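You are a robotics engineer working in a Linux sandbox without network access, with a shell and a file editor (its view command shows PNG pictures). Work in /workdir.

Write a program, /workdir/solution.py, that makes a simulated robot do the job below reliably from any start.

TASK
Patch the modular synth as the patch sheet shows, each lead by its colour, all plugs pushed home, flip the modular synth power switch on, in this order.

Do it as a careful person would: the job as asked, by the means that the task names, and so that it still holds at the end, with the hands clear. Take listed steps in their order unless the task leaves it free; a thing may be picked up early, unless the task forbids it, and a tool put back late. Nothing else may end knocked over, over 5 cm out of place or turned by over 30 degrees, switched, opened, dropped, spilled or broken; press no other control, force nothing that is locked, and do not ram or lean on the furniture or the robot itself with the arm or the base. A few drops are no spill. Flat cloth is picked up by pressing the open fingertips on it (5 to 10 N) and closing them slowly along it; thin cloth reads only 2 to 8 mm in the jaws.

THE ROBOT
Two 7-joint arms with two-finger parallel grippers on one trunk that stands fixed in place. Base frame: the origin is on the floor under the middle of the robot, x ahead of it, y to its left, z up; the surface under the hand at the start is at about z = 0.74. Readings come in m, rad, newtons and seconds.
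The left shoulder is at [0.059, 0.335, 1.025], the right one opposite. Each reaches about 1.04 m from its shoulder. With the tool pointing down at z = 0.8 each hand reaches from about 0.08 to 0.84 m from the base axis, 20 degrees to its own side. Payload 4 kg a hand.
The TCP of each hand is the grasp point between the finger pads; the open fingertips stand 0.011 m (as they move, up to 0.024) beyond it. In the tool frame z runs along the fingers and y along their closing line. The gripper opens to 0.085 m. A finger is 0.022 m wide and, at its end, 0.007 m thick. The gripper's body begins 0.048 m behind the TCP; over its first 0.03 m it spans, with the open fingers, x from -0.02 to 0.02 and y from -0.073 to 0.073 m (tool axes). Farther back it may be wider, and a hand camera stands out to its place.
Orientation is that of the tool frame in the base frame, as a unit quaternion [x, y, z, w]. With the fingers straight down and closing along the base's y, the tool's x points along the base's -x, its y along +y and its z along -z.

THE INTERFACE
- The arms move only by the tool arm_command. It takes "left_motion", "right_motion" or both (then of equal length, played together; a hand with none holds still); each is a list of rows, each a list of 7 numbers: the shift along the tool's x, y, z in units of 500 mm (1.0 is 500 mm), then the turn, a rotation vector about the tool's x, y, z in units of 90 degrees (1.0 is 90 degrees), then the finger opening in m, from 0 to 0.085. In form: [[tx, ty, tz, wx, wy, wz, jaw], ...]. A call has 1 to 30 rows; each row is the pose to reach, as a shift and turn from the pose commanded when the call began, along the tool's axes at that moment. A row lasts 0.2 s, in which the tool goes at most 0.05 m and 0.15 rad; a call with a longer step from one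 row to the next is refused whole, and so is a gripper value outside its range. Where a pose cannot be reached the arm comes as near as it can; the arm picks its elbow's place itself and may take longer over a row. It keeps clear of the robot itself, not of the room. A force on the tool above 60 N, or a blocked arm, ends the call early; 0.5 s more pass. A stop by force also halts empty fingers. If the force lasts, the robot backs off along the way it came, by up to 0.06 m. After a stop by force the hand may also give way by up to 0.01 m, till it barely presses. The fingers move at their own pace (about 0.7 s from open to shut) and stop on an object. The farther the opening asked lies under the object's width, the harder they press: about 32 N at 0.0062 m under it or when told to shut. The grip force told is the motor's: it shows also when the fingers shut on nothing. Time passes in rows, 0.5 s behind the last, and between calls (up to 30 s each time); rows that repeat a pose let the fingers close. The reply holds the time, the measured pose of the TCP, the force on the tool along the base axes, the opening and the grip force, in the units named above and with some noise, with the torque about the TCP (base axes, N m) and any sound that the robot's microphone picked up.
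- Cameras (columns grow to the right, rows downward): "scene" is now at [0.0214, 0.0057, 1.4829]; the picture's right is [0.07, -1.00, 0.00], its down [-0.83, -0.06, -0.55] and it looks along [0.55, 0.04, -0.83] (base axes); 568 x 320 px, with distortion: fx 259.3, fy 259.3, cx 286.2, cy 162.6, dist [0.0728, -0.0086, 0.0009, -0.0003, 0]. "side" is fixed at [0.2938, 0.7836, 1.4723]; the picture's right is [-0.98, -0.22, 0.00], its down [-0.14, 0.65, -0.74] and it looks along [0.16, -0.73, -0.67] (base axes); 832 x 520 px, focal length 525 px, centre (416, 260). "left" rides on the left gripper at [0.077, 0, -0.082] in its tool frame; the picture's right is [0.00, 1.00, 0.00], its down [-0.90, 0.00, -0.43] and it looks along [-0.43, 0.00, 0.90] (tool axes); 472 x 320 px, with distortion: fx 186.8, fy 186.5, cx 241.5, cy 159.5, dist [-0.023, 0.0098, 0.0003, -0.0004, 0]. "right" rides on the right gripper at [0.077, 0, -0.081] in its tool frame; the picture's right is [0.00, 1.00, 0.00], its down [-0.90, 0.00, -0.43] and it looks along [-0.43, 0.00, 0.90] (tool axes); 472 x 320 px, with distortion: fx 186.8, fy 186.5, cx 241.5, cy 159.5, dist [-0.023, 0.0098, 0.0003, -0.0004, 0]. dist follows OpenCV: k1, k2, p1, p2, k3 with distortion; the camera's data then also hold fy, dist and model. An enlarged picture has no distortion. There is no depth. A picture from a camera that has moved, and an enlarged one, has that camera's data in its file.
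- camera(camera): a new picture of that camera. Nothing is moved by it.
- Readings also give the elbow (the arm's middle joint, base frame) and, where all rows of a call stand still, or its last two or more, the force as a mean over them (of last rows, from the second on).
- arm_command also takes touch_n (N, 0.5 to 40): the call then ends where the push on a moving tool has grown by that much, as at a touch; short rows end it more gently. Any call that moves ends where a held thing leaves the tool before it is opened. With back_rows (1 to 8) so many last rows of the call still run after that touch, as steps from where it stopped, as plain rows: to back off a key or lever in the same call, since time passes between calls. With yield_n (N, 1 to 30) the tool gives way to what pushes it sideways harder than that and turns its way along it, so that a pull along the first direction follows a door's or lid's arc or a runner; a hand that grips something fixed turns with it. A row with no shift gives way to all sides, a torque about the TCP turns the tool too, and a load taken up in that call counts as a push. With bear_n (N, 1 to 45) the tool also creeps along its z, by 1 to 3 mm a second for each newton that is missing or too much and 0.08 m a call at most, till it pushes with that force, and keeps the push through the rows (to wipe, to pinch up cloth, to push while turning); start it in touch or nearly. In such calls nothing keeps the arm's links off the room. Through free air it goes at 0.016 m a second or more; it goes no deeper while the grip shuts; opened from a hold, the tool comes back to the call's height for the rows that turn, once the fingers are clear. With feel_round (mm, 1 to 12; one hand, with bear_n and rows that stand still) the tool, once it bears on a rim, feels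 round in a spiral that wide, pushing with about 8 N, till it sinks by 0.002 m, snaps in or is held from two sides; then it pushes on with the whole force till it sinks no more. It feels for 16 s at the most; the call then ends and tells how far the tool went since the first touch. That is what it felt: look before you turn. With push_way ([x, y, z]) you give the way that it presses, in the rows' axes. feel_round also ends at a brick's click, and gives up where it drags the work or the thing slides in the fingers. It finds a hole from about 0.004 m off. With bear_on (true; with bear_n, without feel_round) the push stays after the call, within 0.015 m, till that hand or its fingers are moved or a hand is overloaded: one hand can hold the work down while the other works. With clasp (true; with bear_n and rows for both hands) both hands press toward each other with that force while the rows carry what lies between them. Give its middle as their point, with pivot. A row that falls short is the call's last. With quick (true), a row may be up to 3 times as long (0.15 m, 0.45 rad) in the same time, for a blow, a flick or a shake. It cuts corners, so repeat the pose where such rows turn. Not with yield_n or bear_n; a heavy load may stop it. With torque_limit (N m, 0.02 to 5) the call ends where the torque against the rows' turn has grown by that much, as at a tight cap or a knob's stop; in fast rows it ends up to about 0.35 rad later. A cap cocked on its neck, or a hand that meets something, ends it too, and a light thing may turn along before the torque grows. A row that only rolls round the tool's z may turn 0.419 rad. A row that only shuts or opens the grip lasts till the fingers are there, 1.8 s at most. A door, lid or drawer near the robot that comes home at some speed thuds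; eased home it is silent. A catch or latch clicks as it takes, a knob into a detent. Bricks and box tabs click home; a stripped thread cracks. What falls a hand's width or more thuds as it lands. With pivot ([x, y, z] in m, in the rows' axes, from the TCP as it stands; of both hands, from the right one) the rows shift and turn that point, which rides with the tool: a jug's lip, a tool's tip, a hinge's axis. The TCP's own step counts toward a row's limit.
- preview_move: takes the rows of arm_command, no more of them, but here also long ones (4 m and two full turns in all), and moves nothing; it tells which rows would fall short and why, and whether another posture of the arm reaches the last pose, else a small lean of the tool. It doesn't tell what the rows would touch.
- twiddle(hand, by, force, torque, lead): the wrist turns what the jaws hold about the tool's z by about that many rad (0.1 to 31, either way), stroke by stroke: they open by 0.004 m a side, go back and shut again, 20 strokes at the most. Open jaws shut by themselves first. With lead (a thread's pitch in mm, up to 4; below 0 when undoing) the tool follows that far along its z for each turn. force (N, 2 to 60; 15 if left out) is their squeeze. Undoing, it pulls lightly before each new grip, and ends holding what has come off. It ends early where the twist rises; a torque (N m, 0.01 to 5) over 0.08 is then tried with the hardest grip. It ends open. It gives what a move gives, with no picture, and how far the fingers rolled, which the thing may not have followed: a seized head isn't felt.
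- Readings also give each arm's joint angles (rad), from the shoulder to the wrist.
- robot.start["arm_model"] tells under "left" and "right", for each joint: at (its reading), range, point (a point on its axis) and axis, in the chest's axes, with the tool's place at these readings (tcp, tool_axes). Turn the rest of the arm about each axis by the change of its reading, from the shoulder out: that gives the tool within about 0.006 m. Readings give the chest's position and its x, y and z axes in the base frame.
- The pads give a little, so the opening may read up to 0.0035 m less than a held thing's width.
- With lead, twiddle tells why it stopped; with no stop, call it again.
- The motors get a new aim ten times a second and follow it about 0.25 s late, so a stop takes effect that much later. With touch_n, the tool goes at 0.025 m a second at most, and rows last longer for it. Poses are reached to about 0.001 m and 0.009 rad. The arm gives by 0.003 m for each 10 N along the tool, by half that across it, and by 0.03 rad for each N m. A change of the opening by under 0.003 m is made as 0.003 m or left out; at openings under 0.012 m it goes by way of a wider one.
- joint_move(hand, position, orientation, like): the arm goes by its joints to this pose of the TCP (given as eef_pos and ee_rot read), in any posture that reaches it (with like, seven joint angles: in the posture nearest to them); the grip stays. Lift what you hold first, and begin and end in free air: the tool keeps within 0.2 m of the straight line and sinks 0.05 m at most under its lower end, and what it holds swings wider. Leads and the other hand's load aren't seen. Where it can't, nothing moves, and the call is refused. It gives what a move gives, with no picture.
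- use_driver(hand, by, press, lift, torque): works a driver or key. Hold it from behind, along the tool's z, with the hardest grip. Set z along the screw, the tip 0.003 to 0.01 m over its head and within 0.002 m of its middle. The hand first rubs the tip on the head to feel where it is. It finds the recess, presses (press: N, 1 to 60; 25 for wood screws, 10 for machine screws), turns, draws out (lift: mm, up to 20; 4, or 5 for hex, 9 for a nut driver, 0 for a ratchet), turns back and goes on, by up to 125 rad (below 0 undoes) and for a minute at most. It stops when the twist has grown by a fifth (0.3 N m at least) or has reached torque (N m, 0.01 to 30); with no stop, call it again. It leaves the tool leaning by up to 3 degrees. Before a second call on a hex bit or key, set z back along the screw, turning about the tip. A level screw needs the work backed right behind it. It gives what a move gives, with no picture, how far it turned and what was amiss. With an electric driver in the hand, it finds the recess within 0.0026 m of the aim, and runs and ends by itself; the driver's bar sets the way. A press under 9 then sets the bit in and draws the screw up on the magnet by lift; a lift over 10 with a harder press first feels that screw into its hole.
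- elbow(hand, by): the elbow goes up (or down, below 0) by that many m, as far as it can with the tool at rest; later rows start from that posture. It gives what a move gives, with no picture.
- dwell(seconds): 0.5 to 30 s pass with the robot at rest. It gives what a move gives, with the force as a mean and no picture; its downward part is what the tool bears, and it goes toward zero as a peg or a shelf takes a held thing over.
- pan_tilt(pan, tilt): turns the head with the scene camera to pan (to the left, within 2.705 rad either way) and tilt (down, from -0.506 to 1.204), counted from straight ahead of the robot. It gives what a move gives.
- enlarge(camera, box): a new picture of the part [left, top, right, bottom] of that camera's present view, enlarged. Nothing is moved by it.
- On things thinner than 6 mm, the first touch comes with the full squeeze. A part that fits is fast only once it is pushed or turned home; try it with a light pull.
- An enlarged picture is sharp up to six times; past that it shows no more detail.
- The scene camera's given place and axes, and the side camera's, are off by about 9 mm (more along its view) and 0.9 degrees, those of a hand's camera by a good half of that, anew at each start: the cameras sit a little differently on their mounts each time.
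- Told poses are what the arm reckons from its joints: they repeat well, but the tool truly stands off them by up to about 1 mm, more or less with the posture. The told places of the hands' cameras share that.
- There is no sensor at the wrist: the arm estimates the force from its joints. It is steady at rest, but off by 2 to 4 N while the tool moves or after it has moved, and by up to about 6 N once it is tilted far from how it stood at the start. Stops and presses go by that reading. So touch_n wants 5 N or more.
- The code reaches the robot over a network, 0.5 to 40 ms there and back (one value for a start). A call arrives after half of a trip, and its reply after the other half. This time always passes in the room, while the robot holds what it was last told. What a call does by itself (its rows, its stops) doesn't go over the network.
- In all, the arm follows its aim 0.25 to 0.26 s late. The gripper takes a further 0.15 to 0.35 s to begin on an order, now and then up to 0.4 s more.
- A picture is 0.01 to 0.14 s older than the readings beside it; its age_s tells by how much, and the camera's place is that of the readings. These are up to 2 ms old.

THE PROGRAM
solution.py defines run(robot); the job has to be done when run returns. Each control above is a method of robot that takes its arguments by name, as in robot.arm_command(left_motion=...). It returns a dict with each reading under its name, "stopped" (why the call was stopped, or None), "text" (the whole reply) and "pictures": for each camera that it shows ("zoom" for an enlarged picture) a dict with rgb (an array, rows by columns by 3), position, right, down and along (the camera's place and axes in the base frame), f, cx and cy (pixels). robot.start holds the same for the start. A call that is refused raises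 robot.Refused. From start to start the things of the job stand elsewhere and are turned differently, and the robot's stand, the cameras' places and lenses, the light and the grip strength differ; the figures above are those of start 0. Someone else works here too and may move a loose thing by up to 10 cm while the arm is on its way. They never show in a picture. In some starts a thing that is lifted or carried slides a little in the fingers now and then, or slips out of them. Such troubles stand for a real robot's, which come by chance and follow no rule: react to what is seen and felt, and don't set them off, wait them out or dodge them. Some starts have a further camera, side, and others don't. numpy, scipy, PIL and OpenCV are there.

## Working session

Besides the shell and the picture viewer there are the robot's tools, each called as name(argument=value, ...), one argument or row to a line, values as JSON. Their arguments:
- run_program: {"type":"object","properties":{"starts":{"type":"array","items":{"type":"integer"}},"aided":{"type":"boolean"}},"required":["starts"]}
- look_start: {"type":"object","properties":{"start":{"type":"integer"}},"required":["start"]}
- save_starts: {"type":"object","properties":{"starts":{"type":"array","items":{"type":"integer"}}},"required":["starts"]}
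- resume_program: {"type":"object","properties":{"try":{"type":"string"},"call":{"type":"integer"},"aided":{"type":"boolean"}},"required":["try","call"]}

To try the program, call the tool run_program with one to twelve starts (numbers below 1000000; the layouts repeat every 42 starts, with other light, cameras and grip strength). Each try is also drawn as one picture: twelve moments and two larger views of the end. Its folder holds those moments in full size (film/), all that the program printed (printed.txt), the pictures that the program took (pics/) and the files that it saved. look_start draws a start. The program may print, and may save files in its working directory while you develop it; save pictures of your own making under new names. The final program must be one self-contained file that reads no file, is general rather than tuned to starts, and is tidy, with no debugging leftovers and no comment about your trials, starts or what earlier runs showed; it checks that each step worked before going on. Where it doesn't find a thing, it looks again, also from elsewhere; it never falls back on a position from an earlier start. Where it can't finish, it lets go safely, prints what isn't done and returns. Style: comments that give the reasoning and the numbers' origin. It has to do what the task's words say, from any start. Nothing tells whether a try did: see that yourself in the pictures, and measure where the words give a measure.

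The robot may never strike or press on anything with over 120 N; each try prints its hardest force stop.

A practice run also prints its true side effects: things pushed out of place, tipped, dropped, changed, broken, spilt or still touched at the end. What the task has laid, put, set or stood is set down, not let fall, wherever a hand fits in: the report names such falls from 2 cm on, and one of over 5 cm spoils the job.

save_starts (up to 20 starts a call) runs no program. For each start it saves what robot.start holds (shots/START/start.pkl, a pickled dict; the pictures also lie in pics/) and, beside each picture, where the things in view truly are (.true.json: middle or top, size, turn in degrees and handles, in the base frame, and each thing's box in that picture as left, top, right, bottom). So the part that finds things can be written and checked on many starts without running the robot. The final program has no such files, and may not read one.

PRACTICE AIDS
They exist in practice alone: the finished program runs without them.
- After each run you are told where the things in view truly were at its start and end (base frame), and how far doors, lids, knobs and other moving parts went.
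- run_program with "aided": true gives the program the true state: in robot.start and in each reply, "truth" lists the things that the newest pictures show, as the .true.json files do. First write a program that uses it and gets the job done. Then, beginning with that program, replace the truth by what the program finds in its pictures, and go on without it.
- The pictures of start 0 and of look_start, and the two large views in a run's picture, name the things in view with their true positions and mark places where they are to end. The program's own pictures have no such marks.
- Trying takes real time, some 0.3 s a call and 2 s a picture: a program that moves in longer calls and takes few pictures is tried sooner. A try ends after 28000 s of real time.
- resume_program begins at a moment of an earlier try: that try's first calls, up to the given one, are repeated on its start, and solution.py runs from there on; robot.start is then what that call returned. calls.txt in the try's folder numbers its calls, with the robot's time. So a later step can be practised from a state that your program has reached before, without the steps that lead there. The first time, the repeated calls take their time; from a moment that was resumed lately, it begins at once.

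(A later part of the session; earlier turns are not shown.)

```bash
cd /workdir && cat src/80_lead.py
```

```text
# ---------------------------------------------------------------- one lead

HOVER = PIN + 0.016     # height of a plug's foot over the jack before it is lined up; its grip may be 12 mm out
LOOP = 0.165            # how high a plugged lead may arch over the panel: its plug and nearly half its cable
HANG = LOOP + 0.227     # of a held plug that points straight down, so that the other one dangles above those loops
PICK_GRIPS = ((40, False), (65, False), (90, False), (90, True), (65, True))    # degrees to the plug, flipped
Hold = namedtuple("Hold", "hand plug grip ahead skew jaw")


class Lead:
    """Brings one lead into its two jacks. One hand lifts it by a plug, the other catches the plug that then
    dangles, and each plugs its end in: a plug let go over the panel would land where no hand can take it."""

    def __init__(self, job, colour, jacks):
        self.job, self.eyes, self.room, self.colour = job, job.eyes, job.room, colour
        self.jacks = dict(zip(job.hands.values(), sorted(jacks)))   # the left hand serves the left jack
        self.sight = Sight(job, colour)
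        self.mounts = self.eyes.mounts

    def heading(self, hand, degrees):
        """A level direction, so many degrees from straight onto the panel, coming from the hand's own side."""
        return level(self.room.panel.yaw - hand.side * np.radians(degrees))

    def jack(self, hand):
        return self.room.panel.jack(self.jacks[hand])

    def close_on(self, hand, grip, least=0.0095):
        """The body is 11 mm across its flats and 12 mm across its corners; more means another lead's cable too."""
        hand.grip(0)
        log("gap", hand.gap, hand.read("finger_force"))
        if not least < hand.gap < 0.0135:
            raise Trouble("the fingers missed the plug")
        hand.held = grip

    # -- taking it up

    def hang_poses(self, hand, grip, degrees, start, farthest=0.6):
        """Up from start till the lead hangs free, then across to over its jacks, as far as the arms reach at that
        height. The plug leans by 10 degrees or more, so the cable leaves it towards the other hand and hangs there;
        the more it leans, the less cable its arch takes up, some 45 mm a radian."""
        ahead, lean = self.heading(hand, degrees), 0.8 * (np.arccos(grip.axis[2]) - GRIP_ANGLE) + np.radians(10)
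        over = np.mean([self.jack(each) for each in self.jacks], 0) - 0.06 * ahead
        poses = []
        for (x, y, _), limit in ((start, farthest), (over, 0.53)):
            foot = np.array([np.clip(x, 0.36, limit), np.clip(y, -0.45, 0.45), self.room.panel.origin[2] + HANG + 0.045 * lean])
            plug = Plug(foot, -np.cos(lean) * UP - np.sin(lean) * ahead)
            poses.append(pose_for(plug, grip, np.cos(lean) * ahead - np.sin(lean) * UP))
        return poses

    def hangs(self, hand, grip, start, and_insert):
        """Options (cost, poses) to hold the lead up; with and_insert they go on to the jack."""
        onward = self.insertions(hand, grip)[:2] if and_insert else [(0, [])]
        return [(cost + abs(degrees - 55) / 30 + 8 * (0.67 - farthest), self.hang_poses(hand, grip, degrees, start, farthest) + poses)
                for degrees in (55, 75, 35, 15) for farthest in (0.67, 0.6, 0.53) if farthest == 0.67 or farthest < start[0]
                for cost, poses, *_ in onward]

    def holds(self, hand, plug, awkward, grips=PICK_GRIPS, bare=0.008):
        """Options (cost, poses, Hold) to get the fingers round a loose plug. Next to the case only the steeper grips fit.
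        Awkward holds stand askew, which reaches further, or come at a raised plug from the side."""
        raised = plug.at(-BODY / 2)[2] > self.room.table + 0.009
        down = frame(plug.axis, -UP)[:, 0]
        ways = [(0, down, 0)]
        if awkward:
            ways += [(2 + 5 * abs(skew), down, skew) for skew in (-0.55, -0.3, 0.3, 0.55)]
            ways += [(abs(roll), turns(plug.axis, roll) @ down, 0) for roll in np.radians(np.r_[-150:0:30, 30:181:30]) if raised]
            ways += [(6, turns(plug.axis, roll) @ down, 0) for roll in (-0.3, 0.3) if not raised]
        options = []
        for (degrees, flipped), (cost, ahead, skew) in itertools.product(grips, ways):
            grip, jaw = grip_of(np.radians(degrees), PLUG_RADIUS - 0.001, flipped, bare), JAW_NARROW + 0.022 * abs(skew)
            pose = pose_for(plug, grip, ahead, skew)
            room = hand_room(self.room, [shifted(pose, 0.005 * raised * UP)], jaw)[0]       # fingertips may touch the panel
            come = [shifted(pose, -0.09 * ahead), shifted(pose, 0.005 * raised * UP)]
            if room > 0.002 and pose.R[2, 2] < -0.3 and hand.plan(come, alone_from=0):
                cost += flipped + 100 * max(0, 0.012 - room) + 4 * max(0, -hand.side * plug.foot[1])
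                options.append((cost, come, Hold(hand, plug, grip, ahead, skew, jaw)))
        return options

    def pick_options(self, hand, plug, crowding, awkward):
        """The grip that also inserts is best; the others come at the price of a second catch."""
        return [(cost + 25 * crowding + more + 5 * (not and_insert), come + [shifted(come[1], 0.06 * UP)] + onward, hold)
                for cost, come, hold in self.holds(hand, plug, awkward)
                for and_insert in {bool(self.insertions(hand, hold.grip)), False}
                for more, onward in self.hangs(hand, hold.grip, plug.foot, and_insert)]

    def choose_pick(self):
        """(first posture, Hold). Awkward ways are looked into only where the plain ones come dear or have failed."""
        found = self.sight.find_loose()
        for awkward in (self.job.troubles > 1, True):
            plans = [hand.best_plan([option for crowding, plug in found for option in self.pick_options(hand, plug, crowding, awkward)],
                                    alone_from=0) for hand in self.jacks]
            cost, postures, option = min(filter(None, plans), key=lambda plan: plan[0], default=(np.inf, None, None))
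            if awkward or cost < 15:
                break
        if not option:
            raise Trouble("no hand can get at the lead")
        log("pick", option[2].hand.name, cost, *option[2][1:])
        return postures[0], option[2]

    def take(self, posture, hold, least=0.0095, clear=0.0015):
        """From the posture over the plug, down onto it by the hand's own camera till the fingertips touch, and so far clear again."""
        hand, plug, grip, ahead, skew, jaw = hold
        hand.grip(jaw)
        hand.fly(posture, other_idle=True)
        for height in (0.03, 0.012):
            plug = self.sight.look_again(hand, plug)
            pose = pose_for(plug, grip, ahead, skew)
            hand.slide(shifted(pose, -height * ahead))
        for touch in (5, 8):        # the force reading of a moving arm may feign the lighter touch
            hand.slide(shifted(pose, 0.005 * ahead), touch_n=touch)
            if (pose.p - hand.pose.p) @ ahead < 0.001:
                break
        log("touch", hand.pose.p - pose.p, bool(self.job.reading["stopped"]), hand.force)
        # Closing, the fingertips move forward by about 1 mm; but of a hand that leans sideways, the lower one rises.
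        hand.nudge((min(0.002, (jaw / 2 - PLUG_RADIUS) * abs(pose.R[2, 1])) - clear) * ahead)
        self.close_on(hand, grip, least)

    def pick(self):
        posture, hold = self.choose_pick()
        self.job.park(hold.hand.other)
        if self.colour in Snag(self.job).colours:
            self.job.free_leads()
            raise Trouble("the lead was caught under the sheet's stand")
        self.take(posture, hold)
        hold.hand.nudge(0.06 * UP, step=0.015)

    def hang(self, hand):
        start = hand.held.to_room(hand.pose).foot
        rise = [shifted(hand.pose, 0.1 * UP)] if abs(self.room.panel.local(start)[1]) < 0.1 and start[2] < self.room.table + 0.15 else []
        for and_insert in (True, False):
            planned = hand.best_plan([(cost, rise + poses) for cost, poses in self.hangs(hand, hand.held, start, and_insert)],
                                     2, from_here=True, alone_from=len(rise) + 3)
            if planned:
                return hand.trace(planned[1][:steps_through([hand.pose] + planned[2][1])[1][len(rise) + 2] + 1])
        raise Trouble("the lead cannot be held up")

    def catch(self, hand):
        holder = hand.other
        self.job.call("dwell", seconds=3.5)     # the swing dies in about 5 s
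        self.sight.check_grip(holder)
        near = holder.held.to_room(holder.pose).at(-BODY) + 0.055 * unit(holder.pose.R[:, 2] * [1, 1, 0]) - 0.26 * UP
        plug = self.sight.dangling(["scene", holder.name, hand.name], near, (0.075, 0.075, 0.06))
        if not plug:
            raise Trouble("the dangling plug is not to be seen")
        log("dangles", plug.at(-BODY / 2) - near)
        # Lower down the fingers would pinch a plugged lead's loop along with the plug, and pull that lead out.
        lift = (LOOP - self.room.panel.local(plug.foot)[2]) * UP
        if lift[2] > 0.008 and self.room.plugged and holder.plan([shifted(holder.pose, lift)], from_here=True):
            holder.nudge(lift, step=0.005)
            plug = Plug(plug.foot + lift, plug.axis)
        # If the holder's own grip is no good for the jack, this hand will have to hold the lead up in its turn.
        onward = self.insertions(hand, FREE_GRIP)[:4] if self.can_insert(holder) else self.hangs(hand, FREE_GRIP, plug.foot, True)
        options = []
        for degrees, (cost, poses, *_) in itertools.product((75, 55, 95, 30), onward + [(10, [])]):
            ahead = self.heading(hand, degrees)
            pose = pose_for(plug, FREE_GRIP, ahead)
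            options.append((cost + abs(degrees - 75) / 30, [shifted(pose, -0.07 * pose.R[:, 2]), pose, *poses], ahead))
        planned = hand.best_plan(options, alone_from=2)
        if not planned:
            raise Trouble("the dangling plug cannot be reached")
        ahead = planned[2][2]
        log("catch", hand.name, planned[0], ahead)
        self.room.dangling = plug.at(PIN)
        try:
            hand.fly(planned[1][0])
        finally:
            self.room.dangling = None
        hand.grip(0.036)
        pose = pose_for(self.sight.settled(["scene", hand.name], plug), FREE_GRIP, ahead)
        hand.slide(shifted(pose, -0.04 * pose.R[:, 2]))
        hand.slide(pose, step=0.015)
        self.close_on(hand, FREE_GRIP)

    def let_dangle(self, hand):
        """The hands trade heights, and this one lets its plug go where it will hang, to catch it anew."""
        holder = hand.other
        start = holder.held.to_room(holder.pose).foot
        for and_insert in (True, False):
            for _, poses in self.job.ranked(self.hangs(holder, holder.held, start, and_insert))[:8]:
                if not holder.plan(poses, from_here=True, alone_from=0):
                    continue
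                rise = holder.plan(poses[:2], from_here=True, alone_from=0)[1]
                for aside, drop in ((0.1, 0.17), (0.14, 0.13), (0.16, 0.08)):
                    low = poses[1].p - aside * self.heading(hand, 90) + 0.03 * self.heading(hand, 0) - drop * UP
                    step_back = shifted(hand.pose, -0.06 * self.heading(hand, 90))
                    sink = hand.plan([step_back, Pose(low, hand.pose.R)], from_here=True, alone_from=0)
                    if sink and self.move_in_turns((holder, hand), (rise, sink[1])):
                        log("let dangle", hand.name, aside)
                        return self.let_go(hand, 0.05)
        raise Trouble("the hands cannot trade heights")

    def move_in_turns(self, hands, courses):
        turns = in_turns(hands, courses)
        for hand, postures in turns or []:
            hand.trace(postures)
        return bool(turns)

    def let_go(self, hand, jaw=JAW_NARROW):
        hand.held = None
        hand.grip(jaw)
        hand.nudge(-0.07 * hand.aim.R[:, 2], step=0.02)

    # -- bringing it to the jacks

    def stances(self, hand, grip, height):
        """(cost, pose, heading) with a plug so held at that height over the hand's jack, the clearest first."""
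        jack, stances = self.jacks[hand], []
        others = [self.room.panel.jack(other) for other in self.room.plugged if other != jack]
        for degrees in range(-30, 121, 15):
            ahead = self.heading(hand, degrees)
            pose = pose_for(Plug(self.jack(hand) + height * UP, -UP), grip, ahead)
            if hand_room(self.room, [pose], 2 * PLUG_RADIUS, jack)[0] < 0.002 or not len(hand.chain.postures(pose)):
                continue
            # A plugged lead stands up from its plug for some 90 mm before it bends over.
            middles, radii = hand_outline(pose.p[None], pose.R[None], JAW_NARROW)
            cables = [(post_distance(middles, other, 0.11, 0.003) - radii).min() for other in others]
            stances.append((abs(degrees - 60) / 45 + sum(60 * max(0, 0.025 - room) for room in cables), pose, ahead))
        return sorted(stances, key=lambda stance: stance[0])

    def insertions(self, hand, grip):
        """Options (cost, poses, heading) to bring the held plug down over its jack, and in till it stands by itself."""
        if not 15 < np.degrees(np.arctan2(grip.axis[0], grip.axis[2])) < 55:
            return []
        return [(cost, [shifted(pose, 0.14 * UP - 0.02 * ahead), shifted(pose, (HOVER - 0.006) * UP), pose], ahead)
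                for cost, pose, ahead in self.stances(hand, grip, 0.006)]

    def can_insert(self, hand):
        """Not if the plug has slid so far that the pads have only its pin or cable."""
        return hand.gap > 0.009 and bool(hand.best_plan(self.insertions(hand, hand.held), 1, from_here=True, alone_from=0))

    def watch_posts(self, hand, worker_ahead):
        """Options (cost, poses) for the hand to look across the other's work, low, from in front of the case."""
        panel = self.room.panel
        jack = self.jack(hand.other)
        target, u = jack + 0.02 * UP, panel.local(jack)[0]
        options = []
        for aside, v, w, degrees in itertools.product((0.1, 0.13, 0.16), (-0.105, -0.135), (0.09, 0.125), (90, 70)):
            ahead = self.heading(hand, degrees)
            pose = Pose(panel.place([u - hand.side * aside, v, w]), attitude(np.arctan2(ahead[1], ahead[0]), GRIP_ANGLE))
            lens = self.eyes.lens(hand.name, pose)
            sight, lines = unit((target - lens.p) * [1, 1, 0]), np.linspace(lens.p, target + [[-0.02], [0], [0.02]] * UP, 40, axis=1)[:, 8:]
            behind_plugs = sum(post_distance(lines[1], panel.jack(other), 0.06, 0.007).min() < 0.004 for other in self.room.plugged)
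            middles, radii = hand_outline(pose.p[None], pose.R[None], JAW_NARROW)
            behind_fingers = (apart(lines, np.zeros(32), middles[0], radii) < 0.005).sum()
            # Two lines of sight tell most at right angles; a little more to the plug's front, the worker's fingers hide less.
            cost = 3 * behind_plugs + 1.5 * behind_fingers + 4 * (sight @ worker_ahead + 0.35) ** 2 + 10 * norm(target - lens.p) + 10 * w
            if len(hand.chain.postures(pose)):
                options.append((cost, [shifted(pose, (0.19 - w) * UP), pose]))
        return options

    def bring_both(self):
        """One plug to over its jack, the other hand to where it can watch. Gives the first hand."""
        for hand in sorted(self.jacks, key=lambda hand: self.jacks[hand][1]):
            for cost, poses, ahead in self.job.ranked(self.insertions(hand, hand.held))[:5]:
                if not hand.plan(poses, from_here=True, alone_from=0):
                    continue
                course = hand.plan(poses[:2], from_here=True, alone_from=0)[1]
                for _, post in self.job.ranked(self.watch_posts(hand.other, ahead))[:12]:
                    watch = hand.other.plan(post, from_here=True, alone_from=0)
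                    if watch and self.move_in_turns((hand, hand.other), (course, watch[1])):
                        log("bring", hand.name, cost, ahead, self.room.panel.local(post[-1].p))
                        return hand
        raise Trouble("the hands cannot bring the lead to its jacks")

    def bring_second(self, hand):
        """The hand that is free again goes to watch; where there is no short way to its post, by way of its parking place."""
        _, _, (_, poses, ahead) = hand.best_plan(self.insertions(hand, hand.held), from_here=True, alone_from=0)
        course = hand.plan(poses[:2], from_here=True, alone_from=0)[1]
        watcher, outlines = hand.other, arm_outline(hand.chain, course, hand.gap)

        def makes_way(post):
            middles, radii = hand_outline(post.p[None], post.R[None], JAW_NARROW)
            return apart(*outlines, middles[0], radii).min() > 0.012

        posts = [(cost, post[1:]) for cost, post in self.watch_posts(watcher, ahead) if makes_way(post[1])]
        watch = watcher.best_plan(posts, from_here=True)
        log("second", hand.name, ahead, watch and self.room.panel.local(watch[2][1][-1].p))
        if watch:
            watcher.trace(watch[1])
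            if hand.room_round(course).min() > 0:
                return hand.trace(course)
        self.job.withdraw(watcher)
        self.job.park(watcher)
        hand.trace(course)
        watch = watcher.best_plan(self.watch_posts(watcher, ahead))
        log("roundabout", watch and self.room.panel.local(watch[2][1][-1].p))
        if watch and self.job.attempt(watcher.fly, watch[1][0]):
            watcher.trace(watch[1])

    # -- plugging it in

    def measure(self, hand):
        """Whether the hands' cameras show the held plug plainly, and that plug counted from its jack."""
        plain = self.sight.in_hand(hand, self.job.hands, self.mounts)
        plug = hand.held.to_room(hand.pose)
        return plain, Plug(plug.foot - self.jack(hand), plug.axis)

    def line_up(self, hand):
        """The pin upright and 5 mm over the jack. A jack takes a pin that is 1.8 mm off, and a last correction
        of under 3 mm comes true to well within that. If other views of the plug have not helped, feel has to do."""
        for turn in range(4):
            plain, plug = self.measure(hand)
            log("align", plain, plug.at(PIN) * 1e3, plug.axis)
            if not (plain or turn or self.job.troubles > 2):
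                raise Trouble("the held plug is not plain to see")
            if not hand.correct(pose_for(Plug(self.jack(hand) + (PIN + 0.005) * UP, -UP), hand.held, hand.pose.R[:, 2])):
                hand.nudge(0.015 * UP)
                raise Trouble("the hand is hindered over the jack")
            if norm(plug.at(PIN)[:2]) + BODY * norm(plug.axis[:2]) < 0.003:
                return

    def entered(self, hand):
        """The height of the plug's foot if its pin is 3 mm or more down the hole, not on the nut or tipped over; else None."""
        plug = self.measure(hand)[1]
        log("height", plug.foot * 1e3, plug.axis)
        return plug.foot[2] if plug.foot[2] < PIN - 0.003 and norm(plug.foot[:2]) < 0.004 and norm(plug.axis[:2]) < 0.14 else None

    def insert(self, hand):
        """The jack's spring is heard to snap behind the pin's tip when the plug is home."""
        jack, snaps = self.jacks[hand], self.job.heard["snap"]
        self.mounts = self.job.survey.register()
        self.line_up(hand)
        hand.nudge(-0.011 * UP, touch_n=7)      # the first 6 mm of the jack take about 3 N
        height = self.entered(hand)
        if height is None:
            hand.slide(hand.aim, rest=4, bear_n=12, feel_round=5, push_way=(-UP @ hand.aim.R).tolist())
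            log("felt", self.job.reading["stopped"])
            height = self.entered(hand)
        home = self.job.heard["snap"] > snaps
        if height is None and not home:
            hand.nudge(0.02 * UP)
            raise Trouble("the pin does not find the jack")
        self.room.plugged[jack] = self.colour
        # From about 21 N the plug slides in the pads, and the hand sinks further than it: keep that off the panel.
        spare = hand_room(self.room, [hand.pose], hand.gap, jack)[0] - 0.001
        if home or hand.drive(-UP, min(height + 0.004, spare), 26, "snap"):
            self.job.home.add(jack)
        self.let_go(hand)

    def reach_for(self, hand, grip, height):
        """The open fingers round the plug that stands in the hand's jack."""
        options = []
        for cost, pose, _ in self.stances(hand, grip, height):
            back = shifted(pose, -0.07 * pose.R[:, 2])
            options.append((cost + 2 * norm(turn_of(hand.pose.R.T @ pose.R)), [shifted(back, 0.11 * UP), back, pose]))
        planned = hand.best_plan([(cost, poses[1:]) for cost, poses in options if norm(poses[1].p - hand.pose.p) < 0.08],
                                 1, from_here=True, skip=self.jacks[hand])
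        hand.grip(JAW_NARROW)
        if planned:
            hand.slide(planned[2][1][0])
        else:
            self.job.withdraw(hand)
            planned = hand.best_plan(options, skip=self.jacks[hand])
            if not planned:
                raise Trouble("the plug in the jack cannot be reached")
            hand.fly(planned[1][0])
            hand.trace(planned[1][:steps_through(planned[2][1])[1][1] + 1])
        hand.slide(planned[2][1][-1], step=0.015)

    def height(self, hand):
        """Of the plug that stands in the hand's jack; None if it is not there."""
        views = self.eyes.zooms(Plug(self.jack(hand), -UP).surroundings(0.04))
        for view in views:
            view.remount(self.mounts[view.camera])
        heights = self.sight.standing(views, self.jacks[hand])
        return np.median(heights) if heights else None

    def press_home(self, hand):
        """Where friction alone would not carry the push, the pads bear on the plug's shoulder. No plug takes over 45 N."""
        jack = self.jacks[hand]
        if hand.held is not None:
            self.let_go(hand)
        height = self.height(hand)
        if height is None:
            del self.room.plugged[jack]
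            return
        self.reach_for(hand, SHOULDER_GRIP, max(height, 0) + 0.002)     # a measured height may be 2 mm short
        hand.grip(0)
        log("shoulder", hand.gap)
        snapped = hand.gap > EMPTY and hand.drive(-UP, max(height, 0) + 0.009, 48, "snap")
        self.let_go(hand)
        if not snapped:
            height = self.height(hand)
            if height is None or height > 0.002:
                raise Trouble("the plug does not go home")
        self.job.home.add(jack)

    def unplug(self, hand):
        """The other plug is lost or badly held: begin anew from this one, whose place is known."""
        jack = self.jacks[hand]
        self.reach_for(hand, FREE_GRIP, 0)
        self.close_on(hand, FREE_GRIP)
        if not hand.drive(UP, 0.012, 40, "pop"):
            self.let_go(hand)
            raise Trouble("the plug does not come out")
        self.job.pulled += 1
        self.job.home.remove(jack)
        del self.room.plugged[jack]
        hand.nudge(0.03 * UP, step=0.01)

    def lay_down(self):
        """Giving up: a lead that is in the air is laid along the front of the synth, not let fall."""
        holding = sorted((hand for hand in self.jacks if hand.held is not None), key=lambda hand: hand.pose.p[2])
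        for hand in holding:
            if hand is holding[-1] and not any(jack in self.room.plugged for jack in self.jacks.values()):
                self.job.park(hand.other)
                options = []
                for aside, degrees in itertools.product((0.25, 0.15, 0.32), (90, 60, 120, -90)):
                    foot = self.room.panel.place([0.05 - hand.side * aside, -0.14, 0.012 - PANEL_HEIGHT])
                    pose = pose_for(Plug(foot, -self.heading(hand, degrees)), hand.held, -UP)
                    options.append((len(options), [shifted(pose, 0.25 * UP), pose]))
                planned = hand.best_plan(options, 1, from_here=True)
                if planned:
                    hand.trace(planned[1])
            self.let_go(hand)
            self.job.withdraw(hand)

    # -- the whole

    def step(self):
        holding = [hand for hand in self.jacks if hand.held is not None]
        to_go = [hand for hand, jack in self.jacks.items() if jack not in self.room.plugged]
        proud = [hand for hand, jack in self.jacks.items() if hand not in to_go and jack not in self.job.home]
        if proud:
            self.press_home(proud[0])
        elif len(to_go) == 1:
            hand = to_go[0]
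            if hand.held is None or not self.can_insert(hand):
                return self.unplug(hand.other)
            self.bring_second(hand)
            checkpoint(self.job, "insert2")  #DEV
            self.insert(hand)
        elif not holding:
            self.pick()
        elif len(holding) == 1:
            self.hang(holding[0])
            checkpoint(self.job, "hung")  #DEV
            self.catch(holding[0].other)
        else:
            for hand in holding:
                self.sight.check_grip(hand)
                if not self.can_insert(hand):
                    return self.let_dangle(hand)
            self.job.survey.follow_synth()
            first = self.bring_both()
            checkpoint(self.job, "insert1")  #DEV
            self.insert(first)

    def patch(self):
        """Each step goes by what the hands hold and what is plugged, so after a trouble it just goes on from there."""
        self.job.troubles = 0
        for _ in range(40):     # a lead takes four steps if all goes well
            if self.job.home.issuperset(self.jacks.values()) or self.job.troubles > TRIES or self.colour in self.job.caught:
                break
            checkpoint(self.job, self.colour)  #DEV
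            if not self.job.attempt(self.step):
                self.job.troubles += 1
                self.job.attempt(self.job.collect_hands)
        self.job.attempt(self.lay_down)
        for hand in self.jacks:
            if hand.held is not None:
                self.job.attempt(self.let_go, hand)
            self.job.attempt(self.job.withdraw, hand)
```

```bash
cd /workdir && cat src/90_job.py && cat src/00_head.py src/05_dev.py
```

```text
# ---------------------------------------------------------------- the job

def patching_order(patch):
    """Leads whose jacks lie behind those of others come first, as the hands come from the front."""
    left, order = dict(patch), []

    def shuts_in(colour):
        behind = sum(c == column and r < row for column, row in left[colour] for jacks in left.values() for c, r in jacks)
        return behind, sum(row for _, row in left[colour])

    while left:
        order.append(min(left, key=shuts_in))
        del left[order[-1]]
    return order


class Job:
    def __init__(self, robot):
        self.robot, self.reading, self.room = robot, robot.start, Room()
        self.hands = {name: Hand(self, name) for name in ("left", "right")}
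        left, right = self.hands.values()
        left.other, right.other = right, left
        self.survey = Survey(self)
        self.random = np.random.default_rng(0)
        self.patch = {}
        self.troubles = 0       # with the present lead
        self.last_trouble = None
        self.heard = Counter()
        self.pulled = 0         # pops that are accounted for
        self.home = set()       # jacks whose plugs are right in
        self.caught = set()     # leads that could not be got out from under the sheet's stand
        self.powered = False

    def call(self, control, **arguments):
        try:
            reply = getattr(self.robot, control)(**arguments)
        except self.robot.Refused as refusal:
            raise Trouble(f"{control} was refused ({refusal})")
        self.reading = {**self.reading, **reply}
        sounds = reply["text"].partition("heard")[2].split("\n")[0]
        self.heard.update(sound for sound in ("snap", "pop", "click") if sound in sounds)
        LOG[0] = self.reading["time_s"]  #DEV
        if sounds: log("HEARD", sounds)  #DEV
        if reply["stopped"] and "touch" not in str(arguments) and "feel" not in str(arguments): log("STOPPED", reply["stopped"])  #DEV
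        return reply

    def attempt(self, step, *arguments):
        try:
            step(*arguments)
            return True
        except Trouble as trouble:
            log("TROUBLE", trouble)
            self.last_trouble = trouble
            return False

    def ranked(self, options):
        """Options (cost, ...), cheapest first. After troubles the costs are shaken up, so as to try other ways."""
        return sorted(((cost + self.random.uniform(0, max(0, self.troubles - 1)), *rest) for cost, *rest in options),
                      key=lambda option: option[0])

    def park(self, hand, aside=0.33):
        """Beside the synth and out of the head camera's way, turned as it will be to catch a plug."""
        x, y = (0.42, 0.0) if self.room.panel is None else self.room.panel.place([0.04, -0.08, 0])[:2]
        place = np.array([np.clip(x, 0.36, 0.45), 0.6 * y + aside * hand.side, 1.12])
        if norm(hand.pose.p - place) > 0.03:
            hand.fly_to([Pose(place, attitude(-hand.side * np.radians(degrees), np.radians(20))) for degrees in (80, 55, 20)])

    def withdraw(self, hand):
        """Up and back, out from between the leads."""
        rise = self.room.table + 0.27 - hand.pose.p[2]
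        if rise > 0.01:
            planned = hand.best_plan([(k, [shifted(hand.pose, share * rise * (UP - back * hand.pose.R[:, 2] * [1, 1, 0]))])
                                      for k, (share, back) in enumerate(itertools.product((1, 0.6), (0.4, 0, 1, -0.4)))], 1, from_here=True)
            if planned:
                hand.trace(planned[1])
            else:
                hand.nudge(0.05 * UP)

    def collect_hands(self):
        """After a trouble: empty hands open and come away, and the synth is looked for anew."""
        for hand in self.hands.values():
            if hand.gap < EMPTY:
                hand.held = None
        for hand in self.hands.values():
            if hand.held is None:
                hand.grip(max(hand.jaw, JAW_NARROW))
                if hand.pose.p[2] < self.room.table + 0.3:
                    hand.nudge(-0.04 * hand.aim.R[:, 2])
                    self.withdraw(hand)
        if self.patch:
            self.survey.follow_synth()

    def clear_hands(self):
        for hand in self.hands.values():
            hand.grip(JAW_NARROW)
            self.withdraw(hand)
            self.park(hand)

    def prepare(self):
        self.clear_hands()
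        self.survey.find_synth()
        self.survey.calibrate()
        self.patch = self.survey.read_patch()

    def free_leads(self):
        """Best before any lead is plugged, as the arms reach low across the synth for this."""
        self.clear_hands()
        self.survey.follow_sheet()
        snag = Snag(self)
        try:
            snag.free()
        finally:
            self.caught.update(snag.colours)

    def inspect(self):
        """A plug that is pulled from its spring pops. Where that was heard and not meant, or a plug is seen to stand
        well proud, those that are not seen to be home are struck off, to be pressed in or plugged anew."""
        self.clear_hands()
        self.survey.follow_synth()
        popped, self.pulled = self.heard["pop"] > self.pulled, self.heard["pop"]
        for column in (0, 3):
            views = self.eyes.zooms(lattice(self.room.panel.jack((column + 1, 1)) + 0.02 * UP, (0.05, 0.08, 0.03), 0.01))
            for jack in [jack for jack in self.home if column <= jack[0] < column + 3]:
                heights = Sight(self, self.room.plugged[jack]).standing(views, jack)
                # One view's height may be 3 mm off.
                if (not heights or np.median(heights) > 0.0025) if popped else (len(heights) > 1 and min(heights) > 0.004):
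                    log("STRUCK", jack, heights)
                    self.home.remove(jack)

    def switch_on(self):
        """Press the rocker's far end, marked ON, with the edge of the shut fingertips. It stands 13 mm over the panel
        and clicks down to 7 mm; no switch takes over 40 N."""
        hand, panel = self.hands["right"], self.room.panel
        spot, options = panel.place([ROCKER[0], ROCKER[1] + 0.01, 0.03]), []
        for degrees, tilt in itertools.product((90, 70, 110, 50, 30, 0), (20, 30, 10)):
            axes = attitude(panel.yaw + np.radians(degrees), np.radians(tilt))
            pose = Pose(spot - axes @ [PAD - 0.001, 0, fingertip(0)], axes)
            options.append((abs(degrees - 90) / 20 + abs(tilt - 20) / 20, [shifted(pose, 0.15 * UP - 0.03 * axes[:, 2] * [1, 1, 0]), pose]))
        planned = hand.best_plan(options)
        if not planned:
            raise Trouble("the power switch cannot be reached")
        hand.fly(planned[1][0])
        hand.grip(0)
        hand.trace(planned[1])
        hand.nudge(-0.013 * UP, touch_n=6)
        hand.drive(-UP, hand.pose.p[2] - planned[2][1][1].p[2] + 0.026, 45, "click")
        hand.slide(planned[2][1][1])
        self.withdraw(hand)
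        self.park(hand)
        if not self.survey.lamp_lit():
            raise Trouble("the power lamp is not lit")
        self.powered = True

    def unpatched(self):
        return [colour for colour in patching_order(self.patch)[:N_LEADS] if not self.home.issuperset(self.patch[colour])]

    def work(self):
        if not restore(self):  #DEV
          if not any(self.attempt(self.prepare) for _ in range(3)):
            return
          checkpoint(self, "prepared")  #DEV
          self.attempt(self.free_leads)
          if not N_LEADS: return  #DEV
        for _ in range(3):
            for colour in self.unpatched():
                log("=====", colour)
                Lead(self, colour, self.patch[colour]).patch()
                if self.heard["pop"] > self.pulled:
                    break       # mend that before more leads shut it in
            self.attempt(self.inspect)
            if not self.unpatched():
                break
        # The power comes last, so it stays off while the patch is not whole.
        for self.troubles in range(4):
            if self.unpatched() or self.attempt(self.switch_on):
                break
            self.attempt(self.collect_hands)


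def run(robot):
    robot = Counted(robot)  #DEV
    job = Job(robot)
    job.work()
    job.attempt(job.clear_hands)
    if not job.powered:
        leads = ", ".join(job.unpatched() if job.patch else ["all"]) or "none"
        print(f"Not done: the power is not seen to be on; leads still to be patched: {leads}. Last trouble: {job.last_trouble}.")
    job.eyes.look("scene")  #DEV
    job.eyes.zooms(job.room.panel.place(lattice(np.array([0.04, 0, 0.03]), (0.2, 0.1, 0.06), 0.02)))  #DEV
    log("END", job.powered, job.heard)  #DEV
"""Patch the modular synth as its patch sheet shows, then switch it on."""

import copy
import itertools
from collections import Counter, namedtuple
from functools import cached_property

import cv2
import numpy as np
from scipy import ndimage
from scipy.optimize import least_squares, linear_sum_assignment
from scipy.spatial.distance import cdist
from scipy.spatial.transform import Rotation

TABLE_Z = 0.74          # as given; replaced by the panel's measured height less PANEL_HEIGHT
JOINT_MARGIN = 0.08     # rad kept from every joint's end
TRIES = 6               # troubles borne with one lead before it is given up

# The synth's make, in m, in panel axes: u to the right, v away from the player, w up,
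# from the middle of the third module's face plate.
PITCH = 0.058                       # from module to module
ROWS = (0.012, -0.023, -0.058)      # v of the three jacks of a module
PLATE = (0.02875, 0.0835)           # half sides of a face plate; plates 0, 2 and 4 are white
PANEL_HEIGHT = 0.062                # over the table
CASE = [((-0.166, -0.089, -0.07), (0.268, 0.089, 0.0)),     # the box and its two wooden cheeks
        ((-0.166, -0.092, -0.07), (-0.151, 0.092, 0.005)), ((0.253, -0.092, -0.07), (0.268, 0.092, 0.005))]
KNOB_V, KNOB_HEIGHT, KNOB_RADIUS = 0.054, 0.022, 0.011
ROCKER, LAMP = (0.222, -0.031), (0.222, 0.02)

# The patch sheet: about A3, leaning back on its stand. Its drawing has the panel's 6 x 3 jacks on a regular grid,
# given here in shares of its width (from the left) and height (from below).
SHEET = (0.42, 0.30)
SHEET_FOOT = 0.005      # its lower edge over the table
SHEET_BERTH = 0.012     # kept from it, as its place is known less well than the panel's
SHEET_LEAN = np.radians(30)
SHEET_COLUMNS = 0.107 + 0.1562 * np.arange(6)
SHEET_ROWS = 0.702 - 0.14 * np.arange(3)

# A plug, measured from its foot, where the pin leaves the eight-sided body.
PIN, BODY, RELIEF = 0.014, 0.03, 0.008
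PIN_RADIUS, PLUG_RADIUS = 0.00175, 0.0056
CABLE = 0.29

# Tints (see View.tints) of the colours that leads come in, and of what lies behind them.
COLOURS = {"red": (0.74, 0.36), "orange": (0.44, 0.83), "yellow": (0.12, 0.8), "green": (-0.47, 0.08),
           "blue": (-0.29, -0.66), "purple": (0.31, -0.46), "pink": (0.49, 0.0)}
BACKDROPS = {"wood": (0.21, 0.42), "dim room": (0.03, -0.36)}
WARMER = np.array([0.38, 0.92])     # the way a tint shifts from the room's bluish light to the lamp's


class Trouble(Exception):
    """A step did not work out; the caller may try another way."""


import pickle, base64, zlib
LOG = [0, 0, 0]
N_LEADS = 7
STATE = None
PINS = []
def log(*things):
  with open("log.txt", "a") as f:
    with np.printoptions(precision=4, suppress=True, linewidth=200):
        print(f"[{LOG[0]:.0f}s c{LOG[2]} f{LOG[1]}]", *[round(float(t), 4) if isinstance(t, (float, np.floating)) else t for t in things], file=f)
def shot(views, plug):
    LOG[1] += 1
    ims = []
    for v in views:
        im = v.rgb[..., ::-1].copy()
        for p in v.project(np.vstack([plug_rims(v, plug)[0], plug.at(PIN)])):
            cv2.circle(im, tuple(np.clip(np.round(p * 16), -9e4, 9e4).astype(int).tolist()), 14, (255, 255, 255), -1, cv2.LINE_AA, 4)
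        ims.append(im)
    cv2.imwrite(f"fit{LOG[1]:03d}.jpg", np.hstack(ims))
class Counted:
    def __init__(s, robot):
        s.r, s.Refused, s.start = robot, robot.Refused, dict(robot.start)
        if STATE:
            s.state = pickle.loads(zlib.decompress(base64.b64decode(STATE)))
            LOG[2] = s.state["call"]
            s.start = dict({**s.state["reading"], **robot.start}, pictures={
                k: dict(v, rgb=np.zeros((v["size"][1], v["size"][0], 3), np.uint8)) for k, v in s.state["lenses"].items()})
    def __getattr__(s, name):
        def f(**k):
            out = getattr(s.r, name)(**k)
            LOG[2] += 1
            return out
        return f
def checkpoint(job, name):
    L = {}
    for k in job.eyes.lenses:
        v = job.eyes.lens(k)
        L[k] = dict(position=v.told.p, right=v.told.R[:, 0], down=v.told.R[:, 1], along=v.told.R[:, 2], f=v.f[0], fy=v.f[1],
                    cx=v.middle[0] + .5, cy=v.middle[1] + .5, dist=v.dist, size=v.size)
    st = dict(call=LOG[2], lenses=L, reading={k: v for k, v in job.reading.items() if k not in ("pictures", "truth")},
              mounts=job.eyes.mounts, whites=job.eyes.whites, panel=(job.room.panel.origin, job.room.panel.yaw), sheet=job.room.sheet,
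              plugged=job.room.plugged, patch=job.patch, home=job.home,
              hands={n: (tuple(h.aim), h.jaw, h.held and tuple(h.held)) for n, h in job.hands.items()})
    pickle.dump(st, open(f"state{LOG[2]:04d}_{name}.pkl", "wb"))
def restore(job):
    if not STATE:
        return False
    st = job.robot.state
    job.eyes.mounts, job.eyes.whites, job.patch = st["mounts"], st["whites"], st["patch"]
    job.room.panel, job.room.sheet, job.room.plugged = Panel(*st["panel"]), st["sheet"], st["plugged"]
    job.home = st.get("home", set(st["plugged"]))
    for n, (aim, jaw, held) in st["hands"].items():
        h = job.hands[n]
        h.aim, h.jaw, h.held = Pose(*aim), jaw, held and Plug(*held)
    return True
```

```bash
cd /workdir && cat src/72_survey.py src/75_grips.py && cat t73.py t70.py t66.py build.sh resume.sh n0.py
```

```text
# ---------------------------------------------------------------- the survey

class Survey:
    """Finds the synth and the sheet and keeps track of them, calibrates the cameras and reads the sheet."""

    def __init__(self, job):
        self.job, self.eyes, self.room = job, job.eyes, job.room

    def zoom_on(self, camera, panel):
        return self.eyes.zoom(camera, panel.place(lattice(np.zeros(3), (0.17, 0.1, 0), 0.01)))

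    def find_synth(self):
        """Roughly, with the head's camera; if it is not in sight, the head looks round the table."""
        panel = find_panel(self.eyes.look("scene"))
        for y in (0, 0.35, -0.35):
            panel = panel or find_panel(self.eyes.turn_head(np.array([0.55, y, TABLE_Z])))
        if not panel:
            raise Trouble("the synth is not to be seen")
        self.room.panel = panel
        # Aimed a little behind the panel, the head has the leads and the sheet in view too.
        self.room.sheet = find_sheet(self.eyes.turn_head(panel.place([0.05, 0.06, 0])), self.room)

    def calibrate(self):
        """The cameras sit some 6 mm and half a degree off their told places, and a jack forgives under 2 mm.
        Views of the panel from differently turned hands tell each camera's error from the panel's own place."""
        views = []
        for hand in self.job.hands.values():
            taken = 0
            for u, heading, tilt, distance in ((0.0, -10, -15, 0.26), (-0.08, 45, -5, 0.23), (-0.05, -60, 15, 0.21),
                                               (-0.06, -90, 30, 0.21), (0.0, -35, -10, 0.22), (-0.05, 20, 15, 0.22)):
                axes = attitude(np.radians(heading) * hand.side, np.radians(tilt))
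                try:
                    hand.fly_to([self.eyes.facing(hand, self.room.panel.place([u * hand.side, 0, 0]), axes, distance)])
                except Trouble:
                    continue
                views.append(self.eyes.look(hand.name))
                if len(views) == 1:
                    self.room.panel = find_panel(views[0], self.room.panel) or self.room.panel
                taken += 1
                if taken == 4:
                    break
            self.job.park(hand)
            if taken < 2:
                raise Trouble(f"the {hand.name} hand cannot look at the panel")
        hands = {name: np.zeros(6) for name in self.job.hands}
        # A wide search gets there from further off, a narrow one meets fewer false edges: the better fit counts.
        panel, mounts, agreed = max((fit_panel(views, self.room.panel, hands, (wide, 0.018, 0.012, 0.008, 0.004, 0.002))
                                     for wide in (0.018, 0.025)), key=lambda fit: fit[2])
        for view in views:
            view.remount(mounts[view.camera])
        # The head's camera may be 30 mm off at the panel: begin from where it sees the stripes itself.
        scene = self.zoom_on("scene", self.room.panel)
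        offset = panel.origin - (find_panel(self.eyes.lenses["scene"], panel) or panel).origin
        _, head, head_agreed = fit_panel([scene], panel, {"scene": np.r_[offset @ scene.R, 0, 0, 0]}, (0.02, 0.008, 0.004, 0.002), 1e-5)
        log("calibrated", panel.origin, panel.yaw, agreed, head_agreed, {k: v * 1e3 for k, v in {**mounts, **head}.items()})
        if min(agreed, head_agreed) < 0.7:
            raise Trouble("the cameras could not be calibrated")
        self.room.panel = panel
        self.eyes.mounts.update(mounts, **head)
        self.eyes.learn_whites(views + [scene], panel)

    def refit(self, views, panel):
        """Take the panel to be where the views show it, within 10 mm of the given one, if they show it well enough."""
        height = self.room.panel.origin[2]
        panel, _, agreed = fit_panel(views, Panel((*panel.origin[:2], height), panel.yaw), {}, (0.01, 0.005, 0.002), 0.005, lift_play=1e-4)
        log("synth", [v.camera for v in views], (panel.origin - self.room.panel.origin) * 1e3, panel.yaw - self.room.panel.yaw, agreed)
        if agreed > 0.3:    # leads, fingers and their shadows hide up to half of the rims
            self.room.panel = panel
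        return agreed > 0.3

    def follow_synth(self):
        """The synth stands loose: 7 N sideways slide it, and someone may move it."""
        if not self.refit([self.zoom_on("scene", self.room.panel)], self.room.panel):
            for camera in self.eyes.mounts:
                panel = find_panel(self.eyes.look(camera), self.room.panel, 0.15, 24)
                if panel and self.refit([self.zoom_on(camera, panel)], panel):
                    break

    def zoom_on_sheet(self, camera, sheet):
        return self.eyes.zoom(camera, sheet[0] + on_sheet([-0.08, 1.08], [[-0.08], [1.08]]).reshape(-1, 3) @ sheet[1])

    def follow_sheet(self):
        """Its stand is loose too. A place that is further off than someone would move it is a false find."""
        sheet = find_sheet(self.eyes.look("scene"), self.room)
        sheet = fit_sheet(self.zoom_on_sheet("scene", sheet), sheet)
        log("sheet", (sheet[0] - self.room.sheet[0]) * 1e3, np.degrees(np.arcsin(np.cross(self.room.sheet[1][0], sheet[1][0])[2])))
        if norm(sheet[0] - self.room.sheet[0]) < 0.15:
            self.room.sheet = sheet

    def register(self):
        """The hand cameras' errors as the arms now stand, found on the panel itself, so that the arms' own
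        errors of about 1 mm drop out."""
        panel = self.room.panel
        views = [self.eyes.look(name) for name in self.job.hands if self.eyes.lens(name).shows(panel.place(plate_rims()[0])).mean() > 0.3]
        if not views or not self.refit(views, panel):
            raise Trouble("the synth is not where it was")
        mounts = dict(self.eyes.mounts)
        for view in views:
            _, fitted, agreed = fit_panel([view], self.room.panel, {view.camera: mounts[view.camera]}, (0.004, 0.002), 1e-6, 0.002)
            log("registered", view.camera, (fitted[view.camera] - mounts[view.camera]) * 1e3, agreed)
            mounts.update(fitted if agreed > 0.3 else {})
        return mounts

    def read_patch(self):
        """With the head's camera, and failing that with a hand's from near by."""
        for hand in (None, None, *self.job.hands.values()):
            self.room.sheet = find_sheet(self.eyes.look("scene"), self.room)
            foot, axes = self.room.sheet
            if hand:
                tool = attitude(np.arctan2(-axes[2, 1], -axes[2, 0]), np.radians(25))
                hand.fly_to([self.eyes.facing(hand, foot + 0.14 * axes[1], tool, d) for d in (0.36, 0.32, 0.4)])
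            view = self.zoom_on_sheet(hand.name if hand else "scene", self.room.sheet)
            sheet = fit_sheet(view, self.room.sheet)
            patch = read_sheet(view, sheet)
            if hand:
                self.job.park(hand)
            if patch:
                self.room.sheet = sheet
                return patch
        raise Trouble("the patch sheet could not be read")

    def lamp_lit(self):
        """Lit, the power lamp (4 mm) outshines the white plates; unlit it has under half their brightness."""
        panel = self.room.panel
        spots = panel.place(lattice(np.array([*LAMP, 0.002]), (0.006, 0.006, 0), 0.0005)).reshape(25, 25, 3)
        views = self.eyes.zooms(spots.reshape(-1, 3))
        shine = [cv2.erode(view.sample(spots)[..., 1], np.ones((5, 5), np.uint8)).max() / min(view.white[1], 235) for view in views]
        log("LAMP", [v.camera for v in views], shine)
        return max(shine, default=0) > 0.9


# ---------------------------------------------------------------- grips

PAD = 0.011                     # half a finger's width
GRIP_ANGLE = np.radians(40)     # between tool and plug: with less the palm meets the cable, with more the camera the panel
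JAW_NARROW = 0.022              # leaves 5 mm each side of a plug, and room for its neighbours
JAW_WIDE = 0.085
EMPTY = 0.0012                  # the opening reads less than this only on nothing; the 4 mm cable reads 2.5 mm


def grip_of(angle, depth, flipped=False, bare=0.008):
    """A plug in tool axes, at that angle to the fingers, its pin on the camera's side unless flipped. The pads
    reach past its axis by depth and leave so much of the body bare, to stay off the panel when it is home."""
    side, tip = -1 if flipped else 1, fingertip(2 * PLUG_RADIUS)
    sin, cos = np.sin(angle), np.cos(angle)
    axis, ahead = np.array([side * sin, 0, cos]), np.array([-side * cos, 0, sin])
    return Plug((tip * cos + PAD * sin + bare) * axis + (tip * sin + PAD * abs(cos) - depth) * ahead, axis)


# For a plug that hangs or stands free: deeper would hide its outline from the other hand's camera.
FREE_GRIP = grip_of(GRIP_ANGLE, 0.009)
# The pads' lowest corners close round the cable's sleeve just behind the body and push on its shoulder.
SHOULDER_GRIP = grip_of(GRIP_ANGLE, 2 * PAD * np.cos(GRIP_ANGLE), bare=BODY + 0.001)


def pose_for(plug, grip, ahead, skew=0.0):
    """The tool's pose in which the grip is that plug, with the fingers coming at it along ahead.
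    With skew they stand turned about that way, and will swing a loose plug into line as they close."""
    if skew:
        axis = rotation(skew * ahead) @ plug.axis
        plug = Plug(plug.at(-0.02) + 0.02 * axis, axis)     # the pads' corner comes 20 mm behind the foot
    axes = frame(plug.axis, ahead) @ frame(grip.axis, UP).T
    return Pose(plug.foot - axes @ grip.foot, axes)


def hand_room(room, poses, gap, skip=None):
    """Least room round the hand alone at each of the poses."""
    return room.clearance(*hand_outline(np.array([p.p for p in poses]), np.array([p.R for p in poses]), gap), skip=skip)


def in_turns(hands, courses):
    """Shares two hands' courses out in turns, so that they keep apart and the lead between them stays slack.
    Gives [(hand, postures)] with the fewest turns, or None."""
    (middles_a, radii_a), (middles_b, radii_b) = (arm_outline(h.chain, q, h.gap) for h, q in zip(hands, courses))
    room = np.array([apart(middles_b, radii_b, middles, radii_a) for middles in middles_a])
    ends = []
    for hand, q in zip(hands, courses):
        p, rot = hand.chain.forward(q)[:2]
        ends.append(p + rot @ hand.held.at(-BODY))
    span = ends[0][:, None] - ends[1]
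    # A level span needs 70 mm of the cable for its two bends, a hanging one has only one bend.
    slack = np.maximum(CABLE - 0.07 + 0.15 * abs(span[..., 2]), norm(span[0, 0]) + 0.002) - norm(span)
    fine = (room > min(0.012, room[0, 0] - 0.002)) & (slack > 0)
    ways, queue = {(0, 0): []}, [(0, 0)]
    for here in queue:
        for k in (0, 1):
            there = list(here)
            while there[k] + 1 < fine.shape[k]:
                there[k] += 1
                if not fine[tuple(there)]:
                    break
                if tuple(there) not in ways:
                    ways[tuple(there)] = ways[here] + [(hands[k], courses[k][here[k]:there[k] + 1])]
                    queue.append(tuple(there))
    return ways.get((fine.shape[0] - 1, fine.shape[1] - 1))


from t70 import *
from td import snag_at
def setup(run,call,colour,depth):
    F,j=at(run,call); S,v=snag_at(run,call,colour); j.room.sheet=S.room.sheet; j.room.berth=0
    S.job,S.room=j,j.room; S.puller,S.stopper=j.hands['left'],j.hands['right']; S.depth=depth; S.lead=Lead(j,colour,j.patch[colour])
    j.eyes.zoom=lambda *a:v
    P=[]
    for _,_,p in Sight(j,colour).on_table('scene',[j.room.panel.local(S.place([0.05,-.02,0]))[:2]]): P.append(p)
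    P.sort(key=lambda p:S.local(p.foot)[1]); return F,j,S,P
if __name__=='__main__':
  for a in (('056_start3',75,'pink',.032),('056_start23',139,'pink',.088)):
    F,j,S,P=setup(*a); print(a,'corner',S.place([0,0,0]).round(3),S.axes[0].round(2))
    for p in P:
        G=S.grips(S.puller,p,True); print(' plug',S.local(p.at(-BODY)).round(3),(p.axis@S.axes.T).round(2),len(G))
        for c,come,h in sorted(G,key=lambda g:g[0])[:12]: print('    ',round(c,1),(come[1].R[:,2]@S.axes.T).round(2),(come[1].R[:,0]@S.axes.T).round(2),h.skew,h.grip.foot.round(3),round(min((s[0] for s in S.beside(S.stops(),come[1])),default=99),1))
from t64 import *
import dev
dev.checkpoint=lambda *a:None
def at(run,call):
    F,j=resumed(run,call); st=state(run,call); j.home=st['home']; j.eyes.mounts=st['mounts']
    for n,(aim,jaw,held) in st['hands'].items():
        h=j.hands[n]; h.aim,h.jaw,h.held=Pose(*aim),jaw,held and Plug(*held)
    return F,j
if __name__=='__main__':
  for run,call,c in(('056_start19',545,'blue'),('056_start199',619,'red'),('056_start199',335,'blue'),('056_start199',462,'purple'),('056_start199',886,'orange')):
    F,j=at(run,call); L=Lead(j,c,j.patch[c]); print(run,c,state(run,call)['call'],[h.held is not None for h in j.hands.values()])
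    hand=j.hands['left']; w=hand.other
    if w.held is not None or hand.held is None: continue
    _,_,(_,poses,ahead)=hand.best_plan(L.insertions(hand,hand.held),from_here=True,alone_from=0)
    course=hand.plan(poses[:2],from_here=True,alone_from=0)[1]
    posts=L.watch_posts(w,ahead); print(ahead,len(posts),w.q.round(2))
    j.withdraw(w); j.park(w); hand.trace(course)
    for cost,post in sorted(posts,key=lambda p:p[0])[:8]:
        p=w.plan(post); print(round(cost,1),j.room.panel.local(post[1].p).round(3),p and (round(p[0],1),p[1][-1].round(2),w.way_to(p[1][0]) is not None))
from fake import *
import dev,time
G=Snag.free.__globals__
# layout: (run, apparent depth, outer rear (out,front), outer angle, inner rear, inner angle)
D={3:('040_start3',.036,(.04,-.035),-15,(-.255,.04),165),8:('040_start8',.015,(.15,-.09),-28,(-.11,.05),150),19:('040_start19',.04,(.17,-.135),-35,(-.08,.025),148),
   23:('025_start23',.086,(.10,-.075),-15,(-.16,.035),160),38:('040_start38',.048,(.04,-.025),-10,(-.255,.055),168)}
def setup(s):
    run,d,o,oa,i,ia=D[s]
    st=state(run,60) if s not in(19,23) else state(run,98 if s==19 else 999)
    F=Fake(s); j=Job(F); j.room.panel=Panel(*st['panel']); foot,axes=st['sheet']; foot=foot.copy(); foot[2]=j.room.table+.005; j.room.sheet=(foot,axes)
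    j.clear_hands(); j.patch={'pink':[(4,2),(5,0)]}
    Snag.entering=lambda s,c:[] if getattr(s,'done',0) else ['pink']
    S=Snag(j); S.depth=d; S.lead=Lead(j,'pink',j.patch['pink'])
    def mk(r,a):
        ax=np.array([np.cos(np.radians(a)),np.sin(np.radians(a)),0])@S.axes
        return Plug(S.place([*r,.0036])+BODY*ax,ax)
    S.P=[mk(o,oa),mk(i,ia)]; S.done=False
    return F,j,S
def take(self,posture,hold,least=0,clear=0):
    hand=hold.hand; hand.fly(posture,True); hand.slide(pose_for(hold.plug,hold.grip,hold.ahead,hold.skew)); hand.grip(.011); hand.held=hold.grip
    S.k=[p is hold.plug for p in S.P].index(True)
Lead.take=take
_leave=Snag.leave
def leave(self,hand):
    if hand.held is not None:
        p=hand.held.to_room(hand.pose); S.P[S.k]=Plug(np.r_[p.foot[:2],S.P[0].foot[2]],unit(p.axis*[1,1,0]))
        o=S.P[1-S.k]; over=S.tail(S.P[0])+S.tail(S.P[1])-CABLE
        if over>0: S.P[1-S.k]=Plug(o.foot-over*o.axis,o.axis)
    else: S.done=True
    _leave(self,hand)
Snag.leave=leave
def haul(self,hand,way,done):
    t=0
    while not done(t,0): hand.nudge(.012*way); t+=.012
    hand.nudge(-.015*way)
Snag.haul=haul
Snag.plugs=lambda s:s.P
Snag.emerging=lambda s,c:[] if getattr(s,'done',0) else ['pink']
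def lines(s,plugs):
    out,front,_=s.axes; L=[]; ys=[s.local(p.at(-BODY))[1] for p in plugs]
    for skew,x in itertools.product((0,.25,.5,.65,.8),np.arange(CLAMP,.11,.01)):
        away,m=np.cos(skew)*out+np.sin(skew)*front,s.place([x,0,0]); ac=np.cos(skew)*front-np.sin(skew)*out
        if min((p.at(-BODY)-m)@away for p in plugs)>.012: L.append((skew,away,m+np.array([[min(ys)-.012],[max(ys)+.012]])/np.cos(skew)*ac))
    return L
Snag.lines_across=lines
Sight.crowding=lambda *a:0
Hand.check_hold=lambda s:None
_g=Hand.gap; Hand.gap=property(lambda s:.008 if getattr(s,"jaw",1)==0 and s.held is None else _g.fget(s))
Survey.follow_sheet=Survey.follow_synth=lambda s:None
G['log']=lambda *a:print('  ',*[np.round(x,3) if isinstance(x,(float,np.ndarray)) else (np.round(x.foot,3),np.round(x.axis,2)) if isinstance(x,Plug) else x for x in a]) if a[0] in('take','stop','clamp','TROUBLE','pinch','plugs') else None
G['checkpoint']=lambda *a:None
Survey.zoom_on_sheet=Eyes.zoom=Eyes.look=lambda *a:None
for s in map(int,sys.argv[1:]):
    F,j,S=setup(s); print('==',s); t=time.time()
    print(j.attempt(S.free),S.done,round(time.time()-t),'s cpu',round(F.t))
#!/bin/sh
# build.sh [extra files]: concatenates src/ (and extras) into solution.py
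cd /workdir && cat src/[0-9]*.py "$@" > solution.py && python -m py_compile solution.py
#!/bin/sh
# resume.sh RUN CALL [extra.py]: builds solution.py with the state last saved at or before that call
cd /workdir; f=$(ls runs/$1/state*.pkl | awk -F'state' -v c=$2 'substr($2,1,4)+0<=c' | tail -1); c=$2; shift; shift
./build.sh "$@"; python -c "import zlib,base64,pickle;s=pickle.load(open('$f','rb'));s['call']=$c;print('STATE = '+repr(base64.b64encode(zlib.compress(pickle.dumps(s)))))" >> solution.py; echo $f
N_LEADS = 0
```

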